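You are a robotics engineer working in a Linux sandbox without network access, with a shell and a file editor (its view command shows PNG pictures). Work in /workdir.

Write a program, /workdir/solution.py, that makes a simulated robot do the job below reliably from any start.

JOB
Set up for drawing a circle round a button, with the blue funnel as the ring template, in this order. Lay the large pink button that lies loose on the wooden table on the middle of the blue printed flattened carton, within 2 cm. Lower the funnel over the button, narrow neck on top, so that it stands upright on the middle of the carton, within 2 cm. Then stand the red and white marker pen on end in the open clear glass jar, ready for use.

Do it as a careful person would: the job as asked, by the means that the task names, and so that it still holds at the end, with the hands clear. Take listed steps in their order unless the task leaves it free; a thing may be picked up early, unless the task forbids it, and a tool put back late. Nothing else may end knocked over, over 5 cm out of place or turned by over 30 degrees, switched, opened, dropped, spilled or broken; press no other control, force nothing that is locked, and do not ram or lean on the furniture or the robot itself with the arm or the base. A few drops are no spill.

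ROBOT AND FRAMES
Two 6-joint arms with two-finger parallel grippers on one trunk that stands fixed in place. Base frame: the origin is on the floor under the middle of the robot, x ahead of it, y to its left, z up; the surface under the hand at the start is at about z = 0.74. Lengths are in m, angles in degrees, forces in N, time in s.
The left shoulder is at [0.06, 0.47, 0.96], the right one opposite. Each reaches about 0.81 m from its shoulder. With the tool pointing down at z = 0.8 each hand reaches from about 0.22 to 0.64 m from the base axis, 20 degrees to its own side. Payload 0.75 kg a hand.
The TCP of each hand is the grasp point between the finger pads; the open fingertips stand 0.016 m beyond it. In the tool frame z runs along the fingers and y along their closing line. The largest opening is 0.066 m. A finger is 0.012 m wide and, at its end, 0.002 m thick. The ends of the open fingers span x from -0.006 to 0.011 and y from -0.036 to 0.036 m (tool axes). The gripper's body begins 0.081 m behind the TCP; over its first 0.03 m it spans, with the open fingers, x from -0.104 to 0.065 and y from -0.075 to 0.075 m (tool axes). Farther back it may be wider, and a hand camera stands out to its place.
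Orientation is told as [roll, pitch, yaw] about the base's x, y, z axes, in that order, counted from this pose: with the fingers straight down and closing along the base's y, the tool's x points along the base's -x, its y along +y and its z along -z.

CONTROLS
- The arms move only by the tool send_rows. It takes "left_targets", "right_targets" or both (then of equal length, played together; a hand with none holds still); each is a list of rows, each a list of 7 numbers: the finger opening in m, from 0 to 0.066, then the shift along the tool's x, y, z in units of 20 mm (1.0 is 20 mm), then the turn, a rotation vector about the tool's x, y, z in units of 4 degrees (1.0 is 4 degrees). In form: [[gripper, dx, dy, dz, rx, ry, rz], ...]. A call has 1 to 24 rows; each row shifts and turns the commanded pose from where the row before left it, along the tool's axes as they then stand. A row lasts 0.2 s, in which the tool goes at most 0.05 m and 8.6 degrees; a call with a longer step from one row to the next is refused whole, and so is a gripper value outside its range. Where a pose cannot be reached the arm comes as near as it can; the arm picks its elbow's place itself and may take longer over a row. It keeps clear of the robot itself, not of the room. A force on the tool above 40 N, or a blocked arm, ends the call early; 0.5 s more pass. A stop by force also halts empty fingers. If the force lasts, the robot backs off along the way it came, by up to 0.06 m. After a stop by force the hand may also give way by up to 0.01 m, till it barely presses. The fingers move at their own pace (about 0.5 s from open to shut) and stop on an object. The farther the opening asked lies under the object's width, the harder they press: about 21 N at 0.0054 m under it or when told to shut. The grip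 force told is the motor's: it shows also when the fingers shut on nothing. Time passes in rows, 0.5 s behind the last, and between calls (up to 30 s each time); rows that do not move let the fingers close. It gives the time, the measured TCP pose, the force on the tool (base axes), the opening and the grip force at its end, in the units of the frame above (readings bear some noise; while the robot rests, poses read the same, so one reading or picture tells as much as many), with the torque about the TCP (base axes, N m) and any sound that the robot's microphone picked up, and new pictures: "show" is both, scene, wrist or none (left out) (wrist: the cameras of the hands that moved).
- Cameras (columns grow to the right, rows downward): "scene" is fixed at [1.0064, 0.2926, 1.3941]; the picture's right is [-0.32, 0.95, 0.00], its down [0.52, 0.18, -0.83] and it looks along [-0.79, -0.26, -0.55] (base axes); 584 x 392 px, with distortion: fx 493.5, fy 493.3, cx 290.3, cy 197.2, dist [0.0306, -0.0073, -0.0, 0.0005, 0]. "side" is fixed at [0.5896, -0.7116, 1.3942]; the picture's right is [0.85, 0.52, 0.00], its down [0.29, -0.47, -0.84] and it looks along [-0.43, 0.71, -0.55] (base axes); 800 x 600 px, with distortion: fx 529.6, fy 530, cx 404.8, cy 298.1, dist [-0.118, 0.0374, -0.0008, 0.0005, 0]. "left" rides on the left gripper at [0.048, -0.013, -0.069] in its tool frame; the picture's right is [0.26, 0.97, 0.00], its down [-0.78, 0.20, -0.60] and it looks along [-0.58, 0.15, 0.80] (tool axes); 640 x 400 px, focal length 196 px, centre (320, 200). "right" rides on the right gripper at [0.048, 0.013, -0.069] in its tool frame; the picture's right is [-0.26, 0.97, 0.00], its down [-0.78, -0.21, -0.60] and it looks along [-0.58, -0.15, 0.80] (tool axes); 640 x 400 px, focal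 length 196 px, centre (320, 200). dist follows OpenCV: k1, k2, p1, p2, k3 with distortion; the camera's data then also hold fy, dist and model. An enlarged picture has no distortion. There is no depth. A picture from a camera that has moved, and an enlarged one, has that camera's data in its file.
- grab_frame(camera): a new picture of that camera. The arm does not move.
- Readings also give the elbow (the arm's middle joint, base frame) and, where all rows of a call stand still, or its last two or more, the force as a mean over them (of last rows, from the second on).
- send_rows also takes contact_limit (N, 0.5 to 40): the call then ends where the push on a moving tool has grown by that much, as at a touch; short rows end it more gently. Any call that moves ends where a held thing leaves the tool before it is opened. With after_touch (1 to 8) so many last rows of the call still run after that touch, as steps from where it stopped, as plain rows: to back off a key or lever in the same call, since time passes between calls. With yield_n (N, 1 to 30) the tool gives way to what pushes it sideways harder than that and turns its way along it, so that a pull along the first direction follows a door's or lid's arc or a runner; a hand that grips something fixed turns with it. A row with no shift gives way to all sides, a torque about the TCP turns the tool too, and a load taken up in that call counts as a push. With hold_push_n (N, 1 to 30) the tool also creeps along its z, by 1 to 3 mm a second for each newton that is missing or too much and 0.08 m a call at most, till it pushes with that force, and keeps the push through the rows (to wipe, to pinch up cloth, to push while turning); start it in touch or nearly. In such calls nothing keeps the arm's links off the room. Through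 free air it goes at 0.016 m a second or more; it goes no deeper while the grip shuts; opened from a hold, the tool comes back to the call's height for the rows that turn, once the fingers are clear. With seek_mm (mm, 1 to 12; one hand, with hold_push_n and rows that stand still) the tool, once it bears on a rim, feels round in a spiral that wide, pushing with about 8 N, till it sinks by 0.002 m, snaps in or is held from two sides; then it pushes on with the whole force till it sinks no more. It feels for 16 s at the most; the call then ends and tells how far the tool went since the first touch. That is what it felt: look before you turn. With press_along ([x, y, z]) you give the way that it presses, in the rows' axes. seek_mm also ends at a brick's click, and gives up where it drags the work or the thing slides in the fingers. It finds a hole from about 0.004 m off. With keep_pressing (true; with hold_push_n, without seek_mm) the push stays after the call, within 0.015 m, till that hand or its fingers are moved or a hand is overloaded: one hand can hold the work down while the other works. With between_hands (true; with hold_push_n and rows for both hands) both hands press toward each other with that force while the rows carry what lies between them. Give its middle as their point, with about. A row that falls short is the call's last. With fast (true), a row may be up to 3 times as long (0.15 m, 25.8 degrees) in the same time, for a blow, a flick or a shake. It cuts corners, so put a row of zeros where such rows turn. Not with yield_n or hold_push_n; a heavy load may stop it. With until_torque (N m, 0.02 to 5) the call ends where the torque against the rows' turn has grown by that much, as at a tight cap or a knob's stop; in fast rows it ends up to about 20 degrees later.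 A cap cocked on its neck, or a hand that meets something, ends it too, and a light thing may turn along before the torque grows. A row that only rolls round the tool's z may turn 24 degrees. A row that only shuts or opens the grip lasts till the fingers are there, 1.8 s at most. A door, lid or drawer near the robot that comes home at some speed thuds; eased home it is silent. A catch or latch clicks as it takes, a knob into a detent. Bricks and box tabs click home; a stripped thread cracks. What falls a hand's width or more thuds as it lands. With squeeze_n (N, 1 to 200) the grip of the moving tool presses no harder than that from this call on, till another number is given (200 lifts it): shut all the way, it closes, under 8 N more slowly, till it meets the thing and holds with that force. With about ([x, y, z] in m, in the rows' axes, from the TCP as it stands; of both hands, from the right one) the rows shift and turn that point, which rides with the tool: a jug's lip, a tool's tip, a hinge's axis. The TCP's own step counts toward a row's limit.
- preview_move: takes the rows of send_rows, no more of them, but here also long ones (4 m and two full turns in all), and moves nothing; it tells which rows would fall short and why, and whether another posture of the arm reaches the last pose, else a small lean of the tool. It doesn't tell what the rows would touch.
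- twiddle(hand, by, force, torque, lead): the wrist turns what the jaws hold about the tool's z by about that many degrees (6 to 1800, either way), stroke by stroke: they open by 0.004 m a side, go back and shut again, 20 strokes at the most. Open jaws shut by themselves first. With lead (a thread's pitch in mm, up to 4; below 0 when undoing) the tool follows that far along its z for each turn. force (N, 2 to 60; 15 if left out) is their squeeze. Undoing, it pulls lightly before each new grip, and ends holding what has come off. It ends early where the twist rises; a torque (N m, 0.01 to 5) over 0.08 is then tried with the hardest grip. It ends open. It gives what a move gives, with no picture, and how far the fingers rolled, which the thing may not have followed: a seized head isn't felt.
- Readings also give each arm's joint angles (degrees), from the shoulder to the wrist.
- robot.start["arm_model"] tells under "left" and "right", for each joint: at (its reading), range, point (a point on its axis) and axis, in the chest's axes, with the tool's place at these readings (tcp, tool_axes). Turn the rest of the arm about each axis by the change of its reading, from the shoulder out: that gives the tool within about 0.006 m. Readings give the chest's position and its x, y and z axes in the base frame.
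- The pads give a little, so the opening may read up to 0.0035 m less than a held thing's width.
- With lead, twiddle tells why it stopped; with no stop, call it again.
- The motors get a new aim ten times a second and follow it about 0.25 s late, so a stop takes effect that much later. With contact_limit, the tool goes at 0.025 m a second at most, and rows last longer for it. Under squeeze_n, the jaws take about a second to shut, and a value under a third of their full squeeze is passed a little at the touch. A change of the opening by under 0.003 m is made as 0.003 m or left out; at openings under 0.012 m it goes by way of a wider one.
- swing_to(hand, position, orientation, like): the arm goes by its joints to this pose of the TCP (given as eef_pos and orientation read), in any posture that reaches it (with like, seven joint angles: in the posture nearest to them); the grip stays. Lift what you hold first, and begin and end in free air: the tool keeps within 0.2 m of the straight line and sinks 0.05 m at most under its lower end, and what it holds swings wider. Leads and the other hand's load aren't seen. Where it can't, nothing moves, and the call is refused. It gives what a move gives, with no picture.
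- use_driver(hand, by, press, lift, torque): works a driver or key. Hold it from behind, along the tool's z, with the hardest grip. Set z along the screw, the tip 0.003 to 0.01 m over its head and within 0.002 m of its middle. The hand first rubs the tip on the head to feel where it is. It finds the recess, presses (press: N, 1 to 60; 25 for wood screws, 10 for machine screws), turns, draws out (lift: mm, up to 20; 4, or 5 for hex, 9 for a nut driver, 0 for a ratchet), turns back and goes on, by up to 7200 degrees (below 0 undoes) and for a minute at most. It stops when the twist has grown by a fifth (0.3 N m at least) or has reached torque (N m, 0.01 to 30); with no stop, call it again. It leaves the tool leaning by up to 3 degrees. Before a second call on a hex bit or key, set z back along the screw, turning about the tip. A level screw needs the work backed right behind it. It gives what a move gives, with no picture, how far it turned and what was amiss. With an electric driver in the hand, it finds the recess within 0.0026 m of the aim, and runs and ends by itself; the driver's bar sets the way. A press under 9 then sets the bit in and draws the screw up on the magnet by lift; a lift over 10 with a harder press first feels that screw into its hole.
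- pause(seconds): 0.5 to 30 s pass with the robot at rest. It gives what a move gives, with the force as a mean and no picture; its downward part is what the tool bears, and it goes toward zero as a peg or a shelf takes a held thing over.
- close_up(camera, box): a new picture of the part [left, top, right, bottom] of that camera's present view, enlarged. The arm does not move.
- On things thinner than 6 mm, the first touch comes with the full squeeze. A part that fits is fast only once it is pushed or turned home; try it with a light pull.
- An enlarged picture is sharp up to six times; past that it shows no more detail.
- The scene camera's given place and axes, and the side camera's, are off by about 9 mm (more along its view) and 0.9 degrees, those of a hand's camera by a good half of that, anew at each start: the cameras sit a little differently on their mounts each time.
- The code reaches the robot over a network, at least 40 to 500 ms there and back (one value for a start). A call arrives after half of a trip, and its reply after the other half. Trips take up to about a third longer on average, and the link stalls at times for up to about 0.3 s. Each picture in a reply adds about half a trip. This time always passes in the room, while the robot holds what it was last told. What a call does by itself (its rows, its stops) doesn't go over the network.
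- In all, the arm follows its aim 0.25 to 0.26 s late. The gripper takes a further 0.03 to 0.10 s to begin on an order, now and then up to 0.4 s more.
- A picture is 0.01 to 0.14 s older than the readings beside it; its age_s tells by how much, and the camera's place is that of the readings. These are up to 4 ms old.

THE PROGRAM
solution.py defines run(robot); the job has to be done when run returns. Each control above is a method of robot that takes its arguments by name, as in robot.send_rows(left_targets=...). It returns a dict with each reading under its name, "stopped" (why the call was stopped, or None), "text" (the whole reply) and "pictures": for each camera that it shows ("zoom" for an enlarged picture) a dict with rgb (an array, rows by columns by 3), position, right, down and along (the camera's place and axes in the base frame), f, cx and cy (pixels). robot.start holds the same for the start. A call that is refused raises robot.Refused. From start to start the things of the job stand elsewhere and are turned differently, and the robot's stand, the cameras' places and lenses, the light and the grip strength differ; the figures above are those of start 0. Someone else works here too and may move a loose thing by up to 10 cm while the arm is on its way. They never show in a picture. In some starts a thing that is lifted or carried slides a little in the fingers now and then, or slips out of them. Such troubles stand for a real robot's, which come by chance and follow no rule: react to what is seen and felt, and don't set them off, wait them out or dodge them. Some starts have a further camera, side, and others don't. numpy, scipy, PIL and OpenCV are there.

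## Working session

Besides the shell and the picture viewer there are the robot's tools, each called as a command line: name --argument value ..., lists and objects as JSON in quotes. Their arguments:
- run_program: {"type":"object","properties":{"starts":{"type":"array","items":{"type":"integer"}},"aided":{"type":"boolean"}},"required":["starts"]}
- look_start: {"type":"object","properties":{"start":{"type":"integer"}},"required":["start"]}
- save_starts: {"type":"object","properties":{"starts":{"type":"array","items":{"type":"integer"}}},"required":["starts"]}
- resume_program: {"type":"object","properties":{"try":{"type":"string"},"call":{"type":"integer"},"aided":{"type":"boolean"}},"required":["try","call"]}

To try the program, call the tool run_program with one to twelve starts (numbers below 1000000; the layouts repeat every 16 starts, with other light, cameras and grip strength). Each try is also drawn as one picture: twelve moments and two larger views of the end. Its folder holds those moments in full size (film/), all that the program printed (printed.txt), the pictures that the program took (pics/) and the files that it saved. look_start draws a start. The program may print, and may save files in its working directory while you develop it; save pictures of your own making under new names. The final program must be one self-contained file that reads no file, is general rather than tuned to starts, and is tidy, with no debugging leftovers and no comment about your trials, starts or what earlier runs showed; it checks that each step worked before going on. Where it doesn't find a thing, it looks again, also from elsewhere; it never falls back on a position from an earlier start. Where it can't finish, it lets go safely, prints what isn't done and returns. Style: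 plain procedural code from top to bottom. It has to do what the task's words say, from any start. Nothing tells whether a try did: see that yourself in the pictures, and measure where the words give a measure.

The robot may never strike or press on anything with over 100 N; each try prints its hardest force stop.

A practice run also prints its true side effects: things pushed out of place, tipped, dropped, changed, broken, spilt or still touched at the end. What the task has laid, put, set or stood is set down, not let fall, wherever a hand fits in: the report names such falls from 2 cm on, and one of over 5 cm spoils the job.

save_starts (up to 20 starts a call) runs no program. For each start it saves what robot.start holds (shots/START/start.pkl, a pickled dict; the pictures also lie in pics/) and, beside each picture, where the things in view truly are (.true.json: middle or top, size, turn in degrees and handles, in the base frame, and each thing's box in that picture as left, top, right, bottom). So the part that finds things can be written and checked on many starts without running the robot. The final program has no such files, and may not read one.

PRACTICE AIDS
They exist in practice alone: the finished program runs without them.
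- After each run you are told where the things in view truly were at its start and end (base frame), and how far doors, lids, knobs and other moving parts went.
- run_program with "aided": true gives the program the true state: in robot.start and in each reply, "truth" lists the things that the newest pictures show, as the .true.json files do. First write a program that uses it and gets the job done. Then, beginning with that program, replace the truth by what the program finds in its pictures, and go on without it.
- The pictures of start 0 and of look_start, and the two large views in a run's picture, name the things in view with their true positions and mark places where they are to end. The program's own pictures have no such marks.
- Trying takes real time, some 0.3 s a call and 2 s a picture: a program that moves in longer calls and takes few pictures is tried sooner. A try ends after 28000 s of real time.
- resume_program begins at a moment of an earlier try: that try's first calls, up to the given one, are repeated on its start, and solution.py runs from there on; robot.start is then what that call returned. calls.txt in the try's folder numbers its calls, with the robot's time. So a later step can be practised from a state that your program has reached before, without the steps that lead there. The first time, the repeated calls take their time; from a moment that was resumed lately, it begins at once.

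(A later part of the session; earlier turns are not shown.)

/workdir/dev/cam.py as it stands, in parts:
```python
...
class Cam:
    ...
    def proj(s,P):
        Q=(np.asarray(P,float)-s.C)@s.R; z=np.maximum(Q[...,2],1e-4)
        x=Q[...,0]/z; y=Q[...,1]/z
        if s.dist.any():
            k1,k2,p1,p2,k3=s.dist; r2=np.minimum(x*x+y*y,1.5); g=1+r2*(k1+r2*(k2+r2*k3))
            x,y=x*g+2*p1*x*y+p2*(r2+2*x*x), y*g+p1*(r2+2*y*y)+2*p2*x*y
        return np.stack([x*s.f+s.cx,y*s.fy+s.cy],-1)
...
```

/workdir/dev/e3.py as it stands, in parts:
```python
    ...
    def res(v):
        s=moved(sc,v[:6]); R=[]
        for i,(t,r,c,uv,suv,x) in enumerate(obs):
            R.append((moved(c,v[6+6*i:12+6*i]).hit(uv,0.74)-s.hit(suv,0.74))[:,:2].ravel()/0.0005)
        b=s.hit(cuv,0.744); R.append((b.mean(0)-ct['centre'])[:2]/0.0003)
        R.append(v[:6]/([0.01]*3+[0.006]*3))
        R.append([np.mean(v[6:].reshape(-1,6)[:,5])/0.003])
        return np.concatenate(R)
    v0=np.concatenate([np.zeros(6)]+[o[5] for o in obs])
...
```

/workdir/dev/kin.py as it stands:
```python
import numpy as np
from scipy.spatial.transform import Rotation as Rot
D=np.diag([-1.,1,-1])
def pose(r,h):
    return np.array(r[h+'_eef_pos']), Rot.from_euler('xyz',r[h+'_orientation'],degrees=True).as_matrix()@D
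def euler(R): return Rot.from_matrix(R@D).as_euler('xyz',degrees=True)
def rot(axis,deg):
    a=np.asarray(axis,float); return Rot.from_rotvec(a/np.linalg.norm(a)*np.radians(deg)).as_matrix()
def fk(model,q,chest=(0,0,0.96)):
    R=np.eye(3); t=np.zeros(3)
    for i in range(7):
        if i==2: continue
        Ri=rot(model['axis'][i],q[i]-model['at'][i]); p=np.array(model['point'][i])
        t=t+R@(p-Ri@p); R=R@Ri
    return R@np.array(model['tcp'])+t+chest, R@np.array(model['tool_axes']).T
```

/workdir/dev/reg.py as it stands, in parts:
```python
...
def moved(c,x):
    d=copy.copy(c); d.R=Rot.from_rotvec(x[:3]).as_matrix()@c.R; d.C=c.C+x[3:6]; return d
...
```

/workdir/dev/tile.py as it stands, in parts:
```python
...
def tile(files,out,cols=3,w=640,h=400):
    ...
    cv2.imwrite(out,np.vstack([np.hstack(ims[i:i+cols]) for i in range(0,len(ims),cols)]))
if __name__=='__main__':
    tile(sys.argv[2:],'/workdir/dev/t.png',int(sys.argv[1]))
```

```bash
cd /workdir && python3 - <<'E'
s=open('dev/e3.py').read()
s=s.replace("[:,:2].ravel()/0.0005)","[:,:2].ravel()/0.0005*(sc.C[2]-0.74)/(s.C[2]-0.74))")
s=s.replace("        R.append([np.mean(v[6:].reshape(-1,6)[:,5])/0.003])\n","        R.append([(np.linalg.norm(b-np.roll(b,1,0),axis=1).sum()-2*(0.279+0.138))/0.001])\n")
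open('dev/e3.py','w').write(s)
E
OMP_NUM_THREADS=1 python3 dev/e3.py;  python3 dev/e4.py
```

```text
carton (558.7484130859375, 277.3679504394531) [0.36200081 0.09626539] [0.361, 0.077, 0.742]
scene [-0.77 -0.27  0.3 ] [-7.1 -3.3 -0.6] rms 0.40528680215283325
carton sides [0.2794 0.138  0.2789 0.1378]
carton (556.751220703125, 272.78143310546875) [ 0.41808738 -0.00149864] [0.429, -0.008, 0.742]
scene [ 0.46 -0.43  0.65] [ 9.  -1.9 14.2] rms 0.38077973022671147
carton sides [0.2791 0.1374 0.2794 0.1379]
carton (575.966796875, 287.83819580078125) [0.3193977  0.13862291] [0.336, 0.115, 0.742]
scene [-0.58 -0.53  0.28] [ -5.7   0.5 -13.2] rms 0.33264449088047554
carton sides [0.2791 0.1385 0.2785 0.1381]
13 right dq [-0.81  0.04 -0.48  1.38  2.31 -0.54] mount [-0.3  -0.22 -0.03] [ 2.8  1.7 -1.1] g [ 1.   3.3  1.9 -2. ]
    raw rms [2.1        2.3        2.         0.5        0.26666667 0.56666667] mean [ 5.4 -4.3  1.1  0.   2.3  0.6] 
    resid rms mm [0.6 0.5 0.8] deg [0.11 0.05 0.06] max 1.5
13 left dq [ 0.76 -0.08  0.25 -1.36 -1.77 -4.44] mount [-0.1  -0.33  0.21] [-0.5 -5.9 -3.2] g [ 0.9 -1.2 -0.9 -2. ]
    raw rms [1.8        2.2        1.3        0.66666667 0.96666667 0.53333333] mean [-4.6 -4.9  0.4  0.1 -2.6 -4.4] 
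    resid rms mm [0.4 0.4 0.4] deg [0.06 0.05 0.05] max 1.0
0 right dq [-0.18 -0.25  0.78  0.14  0.21 -1.26] mount [-0.19 -0.52 -0.02] [ 1.8 -0.9 -0. ] g [0.6 1.4 0.3 1. ]
    raw rms [2.2        2.4        0.9        0.36666667 0.46666667 0.13333333] mean [ 2.9 -3.1 -0.6 -0.1  0.7  1.7] 
    resid rms mm [0.4 0.4 0.3] deg [0.07 0.09 0.08] max 1.1
0 left dq [-0.61  0.31 -0.23  0.79  2.51 -0.25] mount [0.05 0.15 0.02] [ 2.9 -2.1 -3.8] g [-0.2  2.4 -2.8 -0.4]
    raw rms [2.1        2.9        1.7        0.53333333 0.23333333 0.53333333] mean [1.  3.5 2.1 1.  2.4 0.1] 
    resid rms mm [0.5 0.4 0.4] deg [0.06 0.08 0.05] max 0.9
4 right dq [ 0.21  0.09 -0.18 -0.07  0.09  1.8 ] mount [0.18 0.02 0.02] [ 3.5  3.1 -2.1] g [-0.4 -0.9 -0.1 -2. ]
    raw rms [2.5        4.5        1.1        0.43333333 0.33333333 0.06666667] mean [-5.2 -0.5 -0.3  0.1 -0.  -1.9] 
    resid rms mm [0.7 0.8 0.5] deg [0.14 0.13 0.06] max 2.8
4 left dq [-0.02  0.   -0.11  0.77 -0.17 -0.18] mount [ 0.35 -0.2  -0.01] [-1.7  2.4  5.7] g [ 0.2 -1.   0.9 -2. ]
    raw rms [1.4        2.6        0.8        0.23333333 0.3        0.1       ] mean [-0.9 -1.8 -7.  -0.8  0.4  0.1] 
    resid rms mm [0.5 0.3 0.4] deg [0.04 0.06 0.04] max 1.0
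```

```bash
cd /workdir
cat >> dev/kin.py <<'E'
def rz(a): a=np.radians(a); c,s=np.cos(a),np.sin(a); return np.array([[c,-s,0],[s,c,0],[0,0,1]])
def ry(a): a=np.radians(a); c,s=np.cos(a),np.sin(a); return np.array([[c,0,s],[0,1,0],[-s,0,c]])
SG={'right':1,'left':-1}
def FK(h,q):
    s=SG[h]; S=np.array([0.06,-0.47*s,0.96]); A=rz(s*q[0])
    E=S+A@ry(q[1])@[0.06,0,0.3]; B=A@ry(q[1]+q[2]); Wr=E+0.3*B[:,2]
    R=B@rz(s*q[3])@ry(q[4])@rz(s*q[5]); return Wr+0.1997*R[:,2],R
def IK(h,p,R):
    s=SG[h]; w=p-0.1997*R[:,2]-[0.06,-0.47*s,0.96]; a=np.degrees(np.arctan2(w[1],w[0])); d=np.linalg.norm(w); L1=np.hypot(.06,.3)
    c=(L1*L1+d*d-0.09)/(2*L1*d)
    if abs(c)>1: return None
    up=np.arctan2(np.hypot(w[0],w[1]),w[2])-np.arccos(c)
    fo=np.degrees(np.arctan2(np.hypot(w[0],w[1])-L1*np.sin(up),w[2]-L1*np.cos(up))); q2=np.degrees(up-np.arctan2(.06,.3))
    M=(rz(a)@ry(fo)).T@R
    return np.array([s*a,q2,fo-q2,s*np.degrees(np.arctan2(M[1,2],M[0,2])),np.degrees(np.arccos(M[2,2])),s*np.degrees(np.arctan2(M[2,1],-M[2,0]))])
def Q(r,h): return np.delete(np.array(r[h+'_joint angles']),2)
E
cat > dev/e5.py <<'E'
import pickle,sys; sys.path.insert(0,'dev')
from kin import *
np.set_printoptions(suppress=True,linewidth=200)
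model,obs=pickle.load(open(f'dev/ba13.pkl','rb'))
for h in ('left','right'):
  e=[];e2=[]
  for t,r,C0,R0,*_ in obs:
    if t!=h: continue
    p,R=pose(r,t); p2,R2=FK(t,Q(r,t)); e.append(np.r_[R.T@(p2-p)*1e3,np.degrees(Rot.from_matrix(R2@R.T).as_rotvec()),IK(t,p,R)-Q(r,t)])
    e2.append(np.r_[R.T@(C0-p),np.degrees(Rot.from_matrix(R.T@R0).as_rotvec())])
  print(np.mean(e,0).round(2),'\n',np.std(e,0).round(2)); print(np.mean(e2,0).round(4),np.std(e2,0).round(4))
E
python3 dev/e5.py
cat > solution.py <<'E'
import numpy as np, pickle, os, time, sys
sys.path.insert(0,'/workdir/dev')
from kin import *
from cam import Cam
def run(robot):
    log=[]; pics=[('start',robot.start)]
    rng=np.random.default_rng(2)
    cmd={h:pose(robot.start,h) for h in SG}
    cq={h:IK(h,*cmd[h]) for h in SG}
    def goto(h,q,g=0.066,hold=1):
        n=int(max(np.abs(q-cq[h]).max()/3.0,1))+1
        n=max(n,int(np.linalg.norm(FK(h,q)[0]-FK(h,cq[h])[0])/0.02)+1, int(np.degrees(Rot.from_matrix(FK(h,q)[1].T@FK(h,cq[h])[1]).magnitude())/5)+1)
        rows=[]
        for k in range(1,n+1):
            p,R=FK(h,cq[h]+(q-cq[h])*k/n); p0,R0=cmd[h]
            rows.append([g,*(R0.T@(p-p0)/0.02),*(np.degrees(Rot.from_matrix(R0.T@R).as_rotvec())/4)]); cmd[h]=(p,R)
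        rows+=[[g,0,0,0,0,0,0]]*hold
        for i in range(0,len(rows),24): r=robot.send_rows(**{h+'_targets':rows[i:i+24]})
        log.append((h,cq[h].copy(),q.copy(),{k:v for k,v in r.items() if k!='pictures'})); cq[h]=q.copy()
        return r
    def hold(h):
        r=robot.send_rows(**{h+'_targets':[[0.066,0,0,0,0,0,0]]*5}); log.append((h,cq[h].copy(),cq[h].copy(),r))
    goto('left',IK('left',np.array([0.35,0.5,1.05]),D))
    for h,s in (('right',-1),('left',1)):
        for p,R in (([0.35,0.25*s,0.96],rz(-35*s)@D),([0.58,0.2*s,0.95],rz(-27*s)@ry(-30)@D),([0.28,0.35*s,0.97],rz(20*s)@ry(-40)@D)):
            q0=IK(h,np.array(p),R); goto(h,q0)
            for amp in (3,3,3,3,1.5,1.5,1.5,1.5):
                goto(h,q0+rng.uniform(-amp,amp,6))
            hold(h)
        if h=='right':
            c=Cam(robot.start['pictures']['scene']); p=np.array([0.45,-0.1,0.93]); v=c.C-p; az=np.degrees(np.arctan2(v[1],v[0])); el=np.degrees(np.arctan2(v[2],np.hypot(*v[:2])))
            for roll,g in ((0,0.066),(90,0.066),(90,0.0),(0,0.02)):
                R=rz(az)@ry(-el)@D@rz(roll); q=IK(h,p,R)
                if q is None: continue
                goto(h,q,g,4); uv=c.proj(p-0.06*R[:,2])
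                pics.append(('scene',robot.close_up(camera='scene',box=[int(uv[0]-100),int(uv[1]-70),int(uv[0]+100),int(uv[1]+70)]),log[-1][3]))
                pics.append(('right',robot.close_up(camera='right',box=[220,110,420,235]),log[-1][3]))
            goto(h,IK(h,np.array([0.35,-0.5,1.05]),D))
    pickle.dump((log,pics),open('log.pkl','wb'))
E
```

```text
[-0.06  0.16  0.13  0.01  0.   -0.05 -0.   -0.08  0.11  0.01 -0.03  0.04] 
 [0.31 0.35 0.32 0.06 0.05 0.05 0.04 0.05 0.07 0.06 0.08 0.05]
[  0.0481  -0.0127  -0.0697 -31.152  -23.985   72.442 ] [0.0008 0.0009 0.0003 0.0369 0.0479 0.0272]
[-0.04 -0.06  0.3  -0.03 -0.    0.06 -0.01 -0.11  0.13  0.02 -0.04  0.05] 
 [0.35 0.35 0.33 0.06 0.04 0.05 0.03 0.05 0.06 0.05 0.06 0.05]
[  0.0476   0.0125  -0.0695 -25.7058 -33.3619 100.8146] [0.0002 0.0004 0.0001 0.0336 0.0521 0.03  ]
```

run_program --starts '[0,14]'

```text
start 0: the program ran to its end; ended at 152 s after 79 calls; force stops 0; side effects: none; picture: runs/005_start0/film.png
truly, at the start (base frame, m): large button middle [0.535, -0.19, 0.742], turned -97.0 degrees; blue flattened carton middle [0.429, -0.008, 0.742], turned -172.0 degrees; wide funnel middle [0.268, -0.325, 0.777], turned 14.0 degrees; marker pen middle [0.27, 0.18, 0.749], turned -74.0 degrees; glass storage jar middle [0.367, 0.356, 0.806], turned 85.0 degrees
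truly, at the end (base frame, m): large button middle [0.535, -0.19, 0.742], turned -97.0 degrees; blue flattened carton middle [0.429, -0.008, 0.742], turned -172.0 degrees; wide funnel middle [0.268, -0.325, 0.777], turned 14.0 degrees; marker pen middle [0.27, 0.18, 0.749], turned -74.0 degrees; glass storage jar middle [0.367, 0.356, 0.806], turned 85.0 degrees; bag of safety pins middle [0.606, 0.206, 0.747], turned 90.0 degrees; bag of white labels middle [0.629, 0.213, 0.751], turned 90.0 degrees

start 14: the program ran to its end; ended at 182 s after 83 calls; force stops 0; side effects: none; picture: runs/005_start14/film.png
truly, at the start (base frame, m): large button middle [0.634, -0.147, 0.742], turned -172.0 degrees; blue flattened carton middle [0.457, -0.004, 0.742], turned -120.0 degrees; wide funnel middle [0.453, -0.264, 0.777], turned -62.0 degrees; marker pen middle [0.299, 0.264, 0.749], turned -9.0 degrees; glass storage jar middle [0.448, 0.292, 0.806], turned 121.0 degrees
truly, at the end (base frame, m): large button middle [0.634, -0.147, 0.742], turned -172.0 degrees; blue flattened carton middle [0.457, -0.004, 0.742], turned -120.0 degrees; wide funnel middle [0.453, -0.264, 0.777], turned -62.0 degrees; marker pen middle [0.299, 0.264, 0.749], turned -9.0 degrees; glass storage jar middle [0.448, 0.292, 0.806], turned 121.0 degrees; bag of safety pins middle [0.606, 0.256, 0.747], turned 90.0 degrees; bag of white labels middle [0.629, 0.263, 0.751], turned 90.0 degrees
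```

```bash
cd /workdir && cat > dev/e6.py <<'E'
import pickle,sys; sys.path.insert(0,'dev')
from kin import *; from cam import *; from tile import tile
np.set_printoptions(suppress=True,linewidth=200,precision=2,floatmode='fixed')
for st in (0,14):
    log,pics=pickle.load(open(f'runs/005_start{st}/log.pkl','rb'))
    for h in ('right','left'):
        L=[l for l in log if l[0]==h]
        if st==0 and h=='right':
            for _,q0,q1,r in L[:30]: print((q1-q0).round(1).tolist(),'\t',q1-Q(r,h), ((FK(h,q1)[0]-pose(r,h)[0])*1e3).round(1))
        dd=np.array([l[2]-l[1] for l in L]); e=np.array([l[2]-Q(l[3],h) for l in L])
        print(st,h)
        for j in range(6):
            a=e[dd[:,j]>2,j]; b=e[dd[:,j]<-2,j]; print('  j',j,'up %.2f+-%.2f down %.2f+-%.2f'%(a.mean(),a.std(),b.mean(),b.std()))
log,pics=pickle.load(open(f'runs/005_start0/log.pkl','rb'))
tile([p[1]['pictures']['zoom']['rgb'][...,::-1] for p in pics[1:]],'dev/t.png',2)
E
python3 dev/e6.py
```

```text
[-23.3, -12.6, 36.0, 0.0, -24.1, -58.1] 	 [-0.02 -1.11  0.31 -0.60 -0.40  0.28] [ 1.30 -1.30  5.70]
[-1.4, -1.2, 1.9, -2.4, 0.6, 1.4] 	 [ 0.05 -1.12  0.30 -0.75  0.20  0.46] [ 0.10 -2.80  5.80]
[-0.4, -1.5, -3.2, 3.4, -0.2, -3.5] 	 [ 0.21 -1.08 -0.64 -0.56 -0.03  0.49] [ 2.90  1.10 10.30]
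[1.5, 3.7, 0.9, -0.1, 2.4, 3.2] 	 [ 0.38  0.80  0.25 -0.50  0.31  0.38] [-1.90 -1.20 -6.50]
[-0.2, -2.9, -0.5, -0.7, -0.5, 0.6] 	 [ 0.23 -1.09 -0.21 -0.83 -0.15  0.64] [1.90 0.10 8.10]
[0.1, 3.1, 0.8, 0.5, -3.5, -2.8] 	 [ 0.44  0.56  0.63 -0.42 -0.58  0.50] [-1.60  0.00 -6.80]
[-0.3, -0.1, 0.6, 0.5, 1.6, 0.9] 	 [ 0.09  0.44  0.45 -0.35  0.23  0.70] [-2.10 -2.20 -5.00]
[0.9, -0.9, 0.5, -1.2, 0.7, 0.6] 	 [ 0.53 -0.43  0.40 -0.69  0.38  0.83] [-2.70 -0.90  1.10]
[0.9, -0.3, -0.5, -0.3, -1.1, -1.2] 	 [ 0.27 -0.72 -0.11 -0.48  0.07  0.23] [0.80 1.00 5.40]
[0.0, 0.0, 0.0, 0.0, 0.0, 0.0] 	 [ 0.27 -0.72 -0.11 -0.48  0.07  0.23] [0.90 0.60 5.20]
[-10.6, 24.5, -29.6, 0.1, -25.5, -0.6] 	 [ 0.03  0.39 -0.76 -0.87 -0.04  0.42] [ 4.30 -0.50  0.80]
[-2.4, -2.8, 1.2, -0.3, 2.4, 2.0] 	 [ 0.13 -2.07  0.26 -1.33  0.35  0.73] [-0.60 -2.50 18.10]
[1.7, 5.6, -0.7, 1.9, -2.9, -3.8] 	 [ 0.34  0.24 -0.20 -0.57 -0.49  0.09] [ 1.50  2.60 -0.60]
[-1.3, -4.8, 0.1, -3.9, -2.3, 3.8] 	 [ 0.06 -2.22  0.07 -1.39 -0.62  0.91] [ 3.00 -1.30 23.80]
[-0.4, 1.6, -0.7, 3.0, 2.9, 0.6] 	 [ 0.03 -0.60 -0.32 -0.95  0.29  0.54] [ 1.30 -1.60  6.90]
[3.2, 0.5, 0.4, -0.7, 1.4, -3.4] 	 [ 0.28 -0.08  0.20 -0.95  0.06  0.40] [-0.70 -0.50 -0.70]
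[-0.2, -0.1, -1.7, -0.6, -0.1, 1.7] 	 [ 0.10 -0.14 -0.43 -0.88 -0.26  0.47] [ 3.30 -0.10  4.60]
[-2.0, -0.8, -0.1, 1.6, -2.5, -2.2] 	 [-0.03 -0.92 -0.23 -0.69 -0.71  0.29] [ 4.10 -0.50 12.10]
[2.9, 0.4, 0.9, -2.3, 0.8, 0.9] 	 [ 0.28 -0.47  0.10 -0.92  0.33  0.41] [-1.00  0.10  3.80]
[0.0, 0.0, 0.0, 0.0, 0.0, 0.0] 	 [ 0.28 -0.47 -0.00 -0.92  0.33  0.41] [-0.70  0.10  4.20]
[29.8, -54.1, 67.1, -43.3, 17.5, 99.5] 	 [ 0.27 -0.23  0.26 -0.57  0.63  0.07] [ 0.00 -2.00  1.30]
[0.1, -3.0, -2.1, -1.7, -0.4, -1.2] 	 [-0.39 -0.38 -0.96 -0.11 -0.03 -0.91] [3.10 2.50 7.30]
[0.5, 1.7, 4.6, 4.5, -2.3, -0.6] 	 [ 0.05  0.69  0.41 -0.20 -0.01 -0.47] [-0.70 -1.30 -3.80]
[-0.3, 2.9, -5.1, -4.7, 2.4, 2.8] 	 [-0.05  0.70 -0.56 -0.47  0.37 -0.22] [2.70 1.30 1.30]
[2.0, 0.6, 4.4, -0.8, 3.1, -0.3] 	 [-0.21  1.08  0.42 -0.66 -0.01 -0.34] [ 0.80 -2.20 -4.20]
[-3.7, -2.9, -1.4, 2.3, -3.0, 0.2] 	 [-0.37 -0.36 -0.58 -0.02 -0.13 -0.41] [2.60 1.80 4.40]
[2.2, 0.9, 0.5, 0.1, 1.6, -0.6] 	 [-0.16  0.51  0.03 -0.16  0.35 -0.51] [ 0.60 -1.50 -1.10]
[0.4, -1.5, 0.3, 0.5, -0.8, -1.2] 	 [-0.13 -0.39  0.10  0.10 -0.03 -0.85] [-0.20 -0.10  0.70]
[-1.3, 0.7, -2.3, -1.7, 0.6, 1.4] 	 [-0.28  0.44 -0.83 -0.36  0.55 -0.12] [3.40 1.10 4.20]
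[0.0, 0.0, 0.0, 0.0, 0.0, 0.0] 	 [ 0.02  0.44 -0.73 -0.36  0.55 -0.12] [2.80 1.60 3.40]
0 right
  j 0 up 0.09+-0.23 down 0.02+-0.28
  j 1 up 0.54+-0.19 down -1.06+-0.71
  j 2 up 0.20+-0.31 down -0.69+-0.19
  j 3 up -0.41+-0.46 down -0.82+-0.33
  j 4 up 0.39+-0.24 down -0.36+-0.24
  j 5 up 0.48+-0.44 down 0.29+-0.36
0 left
  j 0 up 0.37+-0.13 down 0.13+-0.18
  j 1 up 0.48+-0.14 down -1.18+-0.50
  j 2 up 0.42+-0.19 down -0.06+-0.27
  j 3 up -0.87+-0.00 down -0.48+-0.30
  j 4 up 0.39+-0.25 down -0.41+-0.28
  j 5 up 0.24+-0.28 down -0.04+-0.38
14 right
  j 0 up 0.25+-0.21 down 0.37+-0.95
  j 1 up 0.55+-0.15 down -0.40+-1.25
  j 2 up -0.98+-2.76 down -0.44+-0.44
  j 3 up -0.84+-1.24 down -0.74+-0.41
  j 4 up 0.74+-1.35 down -0.33+-0.28
  j 5 up -0.13+-1.61 down -0.17+-1.25
14 left
  j 0 up 0.29+-0.22 down 0.22+-0.30
  j 1 up 0.66+-0.15 down -0.92+-0.66
  j 2 up 0.30+-0.19 down -0.58+-0.25
  j 3 up -0.77+-0.00 down -0.75+-0.47
  j 4 up 0.29+-0.26 down -0.32+-0.20
  j 5 up 0.18+-0.49 down 0.18+-0.50
```

View /workdir/dev/t.png

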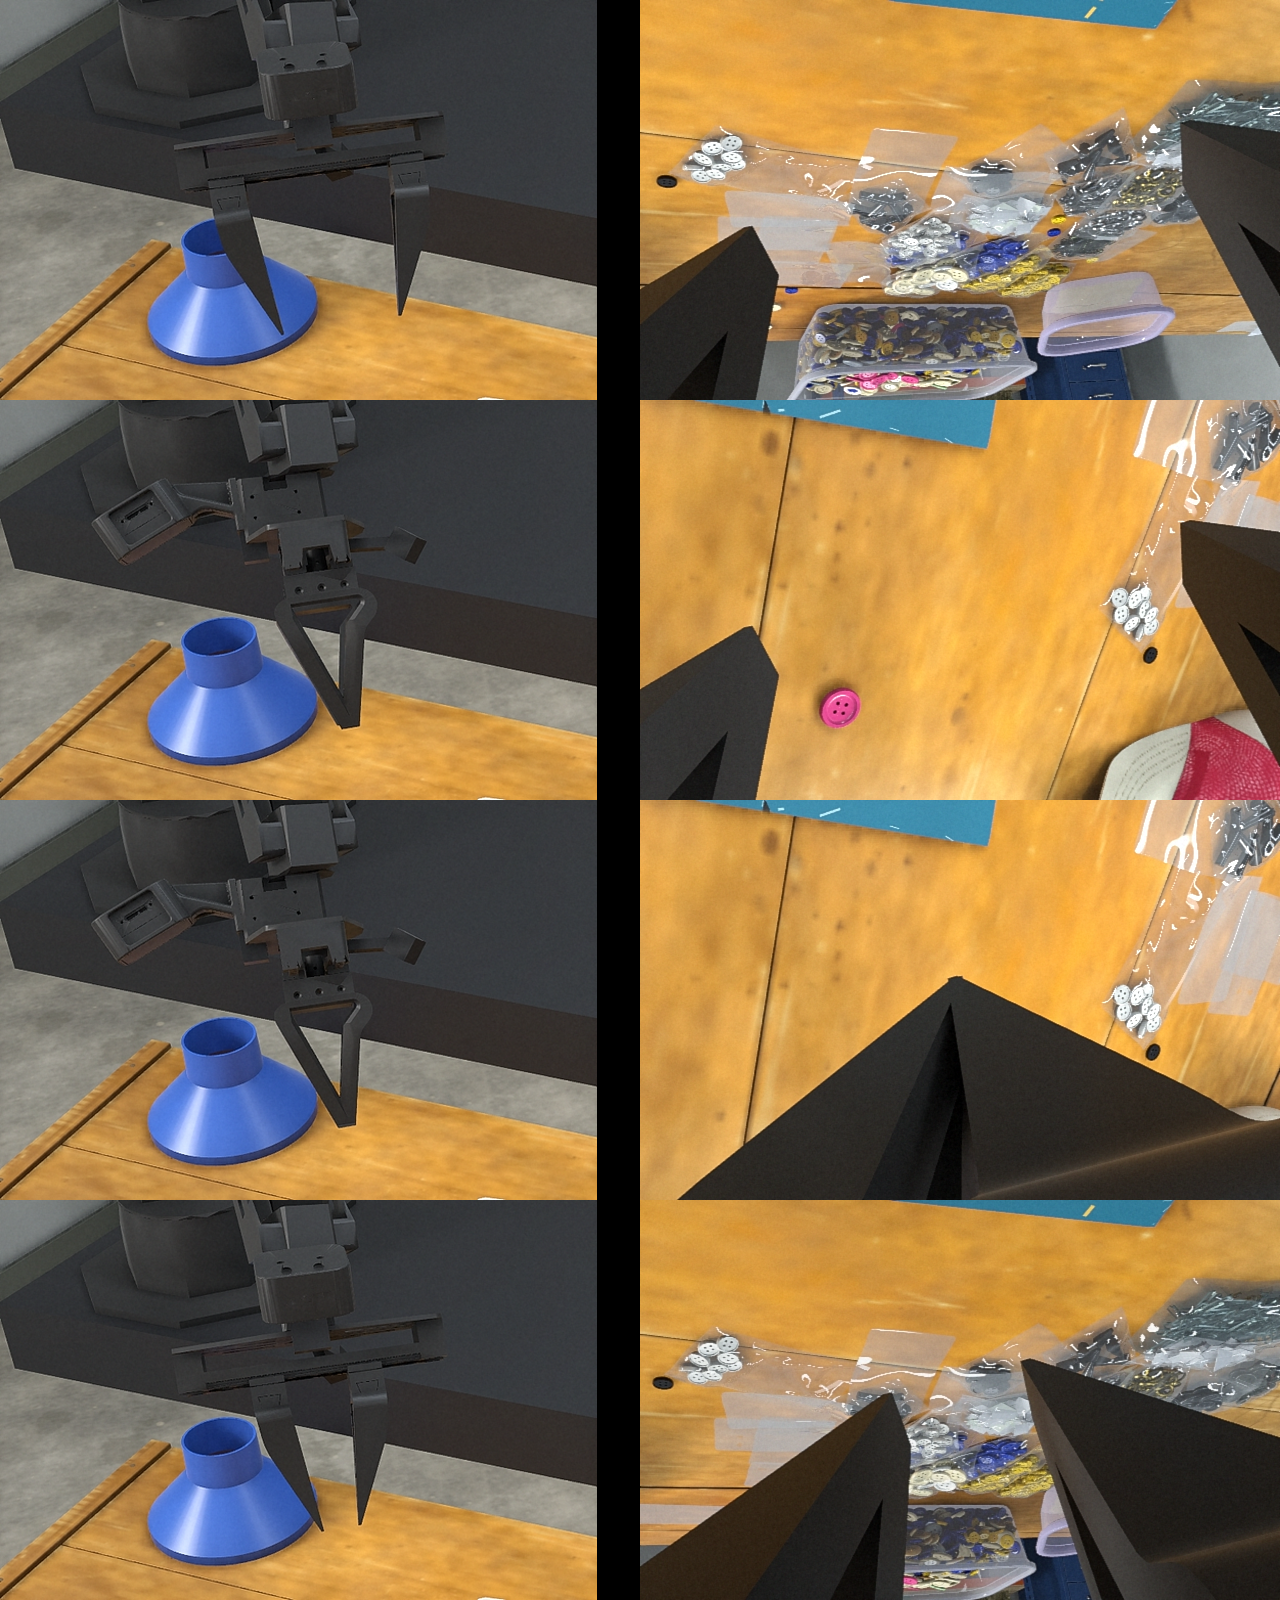

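```bash
cd /workdir
cat > dev/e7.py <<'E'
import pickle,sys; sys.path.insert(0,'dev')
from kin import *; from cam import *; from reg import moved; from tile import tile
log,pics=pickle.load(open(f'runs/005_start0/log.pkl','rb'))
sv=np.r_[np.radians([0.46,-0.43,0.65]),0.009,-0.0019,0.0142]
dq=np.array([-0.18,-0.25,0.78,0.14,0.21,-1.26])
def plane(c,o,a,b,ra,rb,res=0.0003,lab=0.02):
    A,B=np.meshgrid(np.arange(*ra,res),np.arange(*rb,res))
    uv=c.proj(o+A[...,None]*a+B[...,None]*b).astype(np.float32)
    im=cv2.remap(c.rgb,uv[...,0],uv[...,1],cv2.INTER_CUBIC)[...,::-1].copy()
    im=(255*(im/255.)**0.6).astype(np.uint8)
    for x in np.arange(np.ceil(ra[0]/lab)*lab,ra[1],lab):
        i=int(round((x-ra[0])/res)); im[:,i:i+1]=im[:,i:i+1]//2+np.uint8([0,120,0]); cv2.putText(im,'%d'%round(x*1e3),(i+2,12),0,0.4,(0,255,255),1)
    for x in np.arange(np.ceil(rb[0]/lab)*lab,rb[1],lab):
        i=int(round((x-rb[0])/res)); im[i:i+1]=im[i:i+1]//2+np.uint8([0,120,0]); cv2.putText(im,'%d'%round(x*1e3),(2,i-2),0,0.4,(0,255,255),1)
    return im
if __name__=='__main__':
    ims=[]
    for k,ax in ((5,0),(1,1)):
        t,r,rd=pics[k]; c=moved(Cam(r['pictures']['zoom']),sv)
        p,R=FK('right',Q(rd,'right')+dq); G=rz(0.6); p=G@(p-[.4,0,.74])+[.4,0,.74]+np.array([1.4,0.3,1.0])*1e-3; R=G@R
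        ims.append(plane(c,p,R[:,ax],R[:,2],(-0.135,0.105),(-0.17,0.03)))
    cv2.imwrite('dev/t.png',np.hstack(ims))
E
python3 dev/e7.py
```

```text
(no output)
```

View /workdir/dev/t.png

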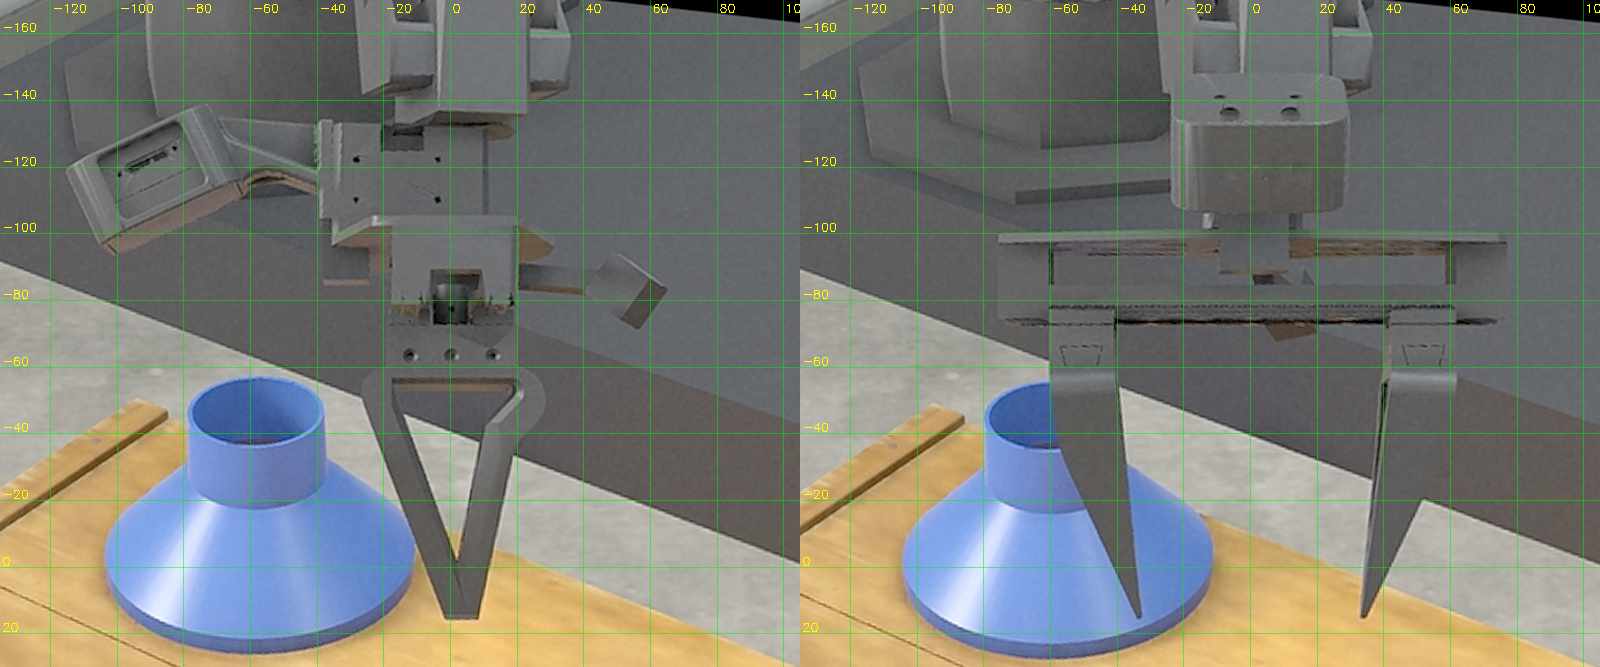

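```bash
cd /workdir
cat > dev/e8.py <<'E'
import pickle,sys; sys.path.insert(0,'dev')
from kin import *; from cam import *; from reg import moved; from tile import tile; from e7 import plane
log=pickle.load(open(f'runs/004_start0/log.pkl','rb'))
sv=np.r_[np.radians([0.46,-0.43,0.65]),0.009,-0.0019,0.0142]
cams=[moved(Cam(r['pictures']['zoom']),sv) for t,r in log if t=='scene']
def best(P):
    return min(cams,key=lambda c:np.abs((c.proj(P)-[292,195])/[292,195]).max())
def circ(im,c,o,r,z,s):
    a=np.linspace(0,6.283,40); P=np.c_[o[0]+r*np.cos(a),o[1]+r*np.sin(a),0*a+z]
    for u in c.proj(P): cv2.circle(im,tuple(np.round((u+0.5)*s-0.5).astype(int).tolist()),1,(0,255,0),-1)
ims=[]
def crop(c,P,w,draw,s=5):
    im=cv2.resize(c.rgb[...,::-1],None,fx=s,fy=s,interpolation=cv2.INTER_CUBIC); draw(im,c,s); u=(c.proj(P)*s).astype(int)
    im=cv2.copyMakeBorder(im,w,w,w,w,0); return im[u[1]:u[1]+2*w,u[0]:u[0]+2*w]
L2,pics=pickle.load(open(f'runs/005_start0/log.pkl','rb'))
P=np.array([0.268,-0.325,0.77])
ims.append(crop(moved(Cam(pics[5][1]['pictures']['zoom']),sv),P,400,lambda im,c,s:[circ(im,c,P,r,z,s) for r,z in ((0.065,0.74),(0.065,0.748),(0.027,0.786),(0.027,0.815))],4))
L3=pickle.load(open('runs/003_start0/log.pkl','rb')); zs=[r for t,r in L3 if t=='z']
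P=np.array([0.367,0.356,0.806])
ims.append(crop(moved(Cam(zs[1]['pictures']['zoom']),sv),P,400,lambda im,c,s:[circ(im,c,P,r,z,s) for r,z in ((0.04,0.742),(0.04,0.871))],2))
P=np.array([0.27,0.18,0.749]); a=rz(-74)[:,0]; c=best(P); v=np.cross(a,c.C-P); v/=np.linalg.norm(v)
ims.append(plane(c,P,a,v,(-0.08,0.08),(-0.04,0.04),0.0002,0.01))
c=moved(Cam(log[0][1]['pictures']['scene']),sv)
print(c.hit([[57,139],[583,245]],0.912), c.hit([[60,163]],0.872))
ims.append(plane(moved(Cam(log[7][1]['pictures']['zoom']),sv*0) if 0 else c,np.array([0,0,0.912]),np.array([0,1.,0]),np.array([1.,0,0]),(-0.7,0.7),(-0.3,0.4),0.00175,0.1))
tile(ims,'dev/t.png',2,800,600)
E
python3 dev/e8.py
```

```text
[[ 0.27978956 -0.49079682  0.912     ]
 [ 0.29541412  0.52748253  0.912     ]] [[ 0.30827349 -0.47163595  0.872     ]]
```

View /workdir/dev/t.png

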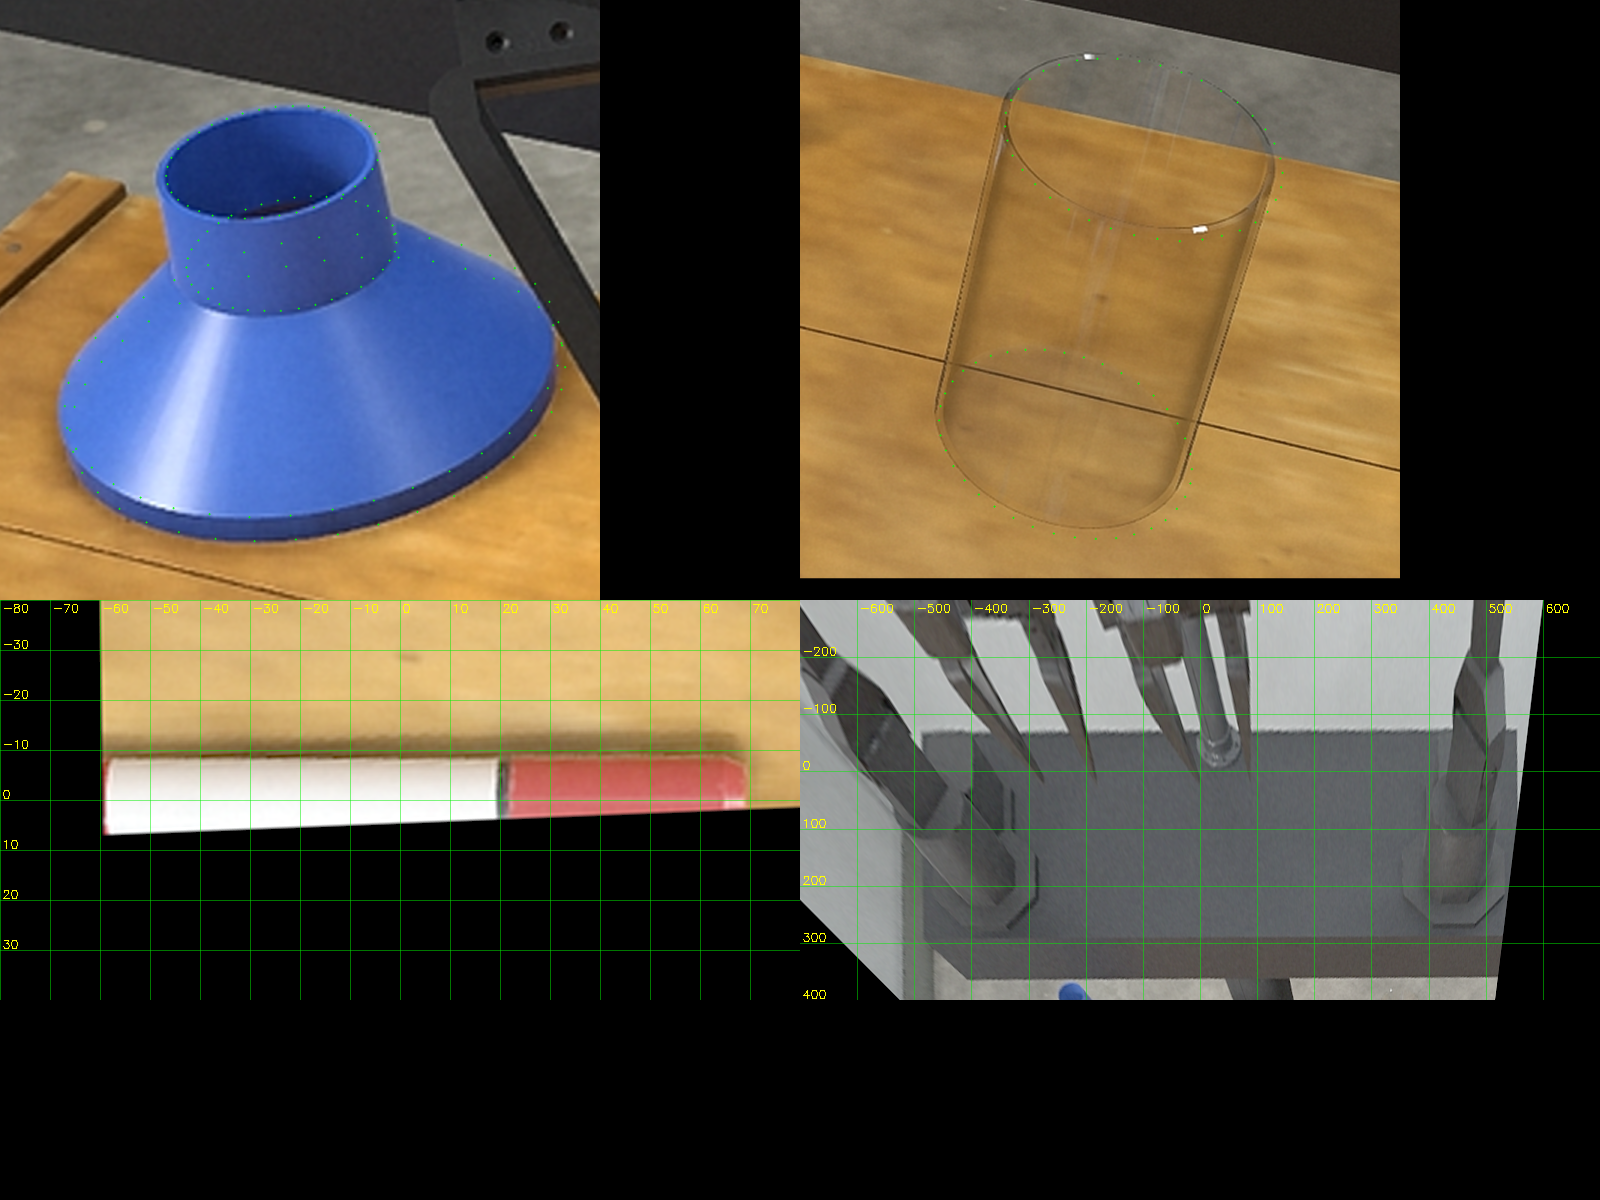

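```bash
cd /workdir
cat > dev/e9.py <<'E'
import pickle,sys; sys.path.insert(0,'dev')
from kin import *; from cam import *; from reg import moved; from tile import tile; from e7 import plane
ims=[]
for st,sv in ((0,[0.46,-0.43,0.65,9,-1.9,14.2]),(4,[-0.58,-0.53,0.28,-5.7,0.5,-13.2]),(13,[-0.77,-0.27,0.3,-7.1,-3.3,-0.6])):
    log=pickle.load(open(f'runs/004_start{st}/log.pkl','rb'))
    c=moved(Cam(log[0][1]['pictures']['scene']),np.r_[np.radians(sv[:3]),np.array(sv[3:])*1e-3])
    ims.append(plane(c,np.array([0,0,0.833]),np.array([0,1.,0]),np.array([1.,0,0]),(-0.7,0.7),(0.05,0.35),0.001,0.05))
cv2.imwrite('dev/t.png',np.vstack(ims))
E
python3 dev/e9.py
```

```text
(no output)
```

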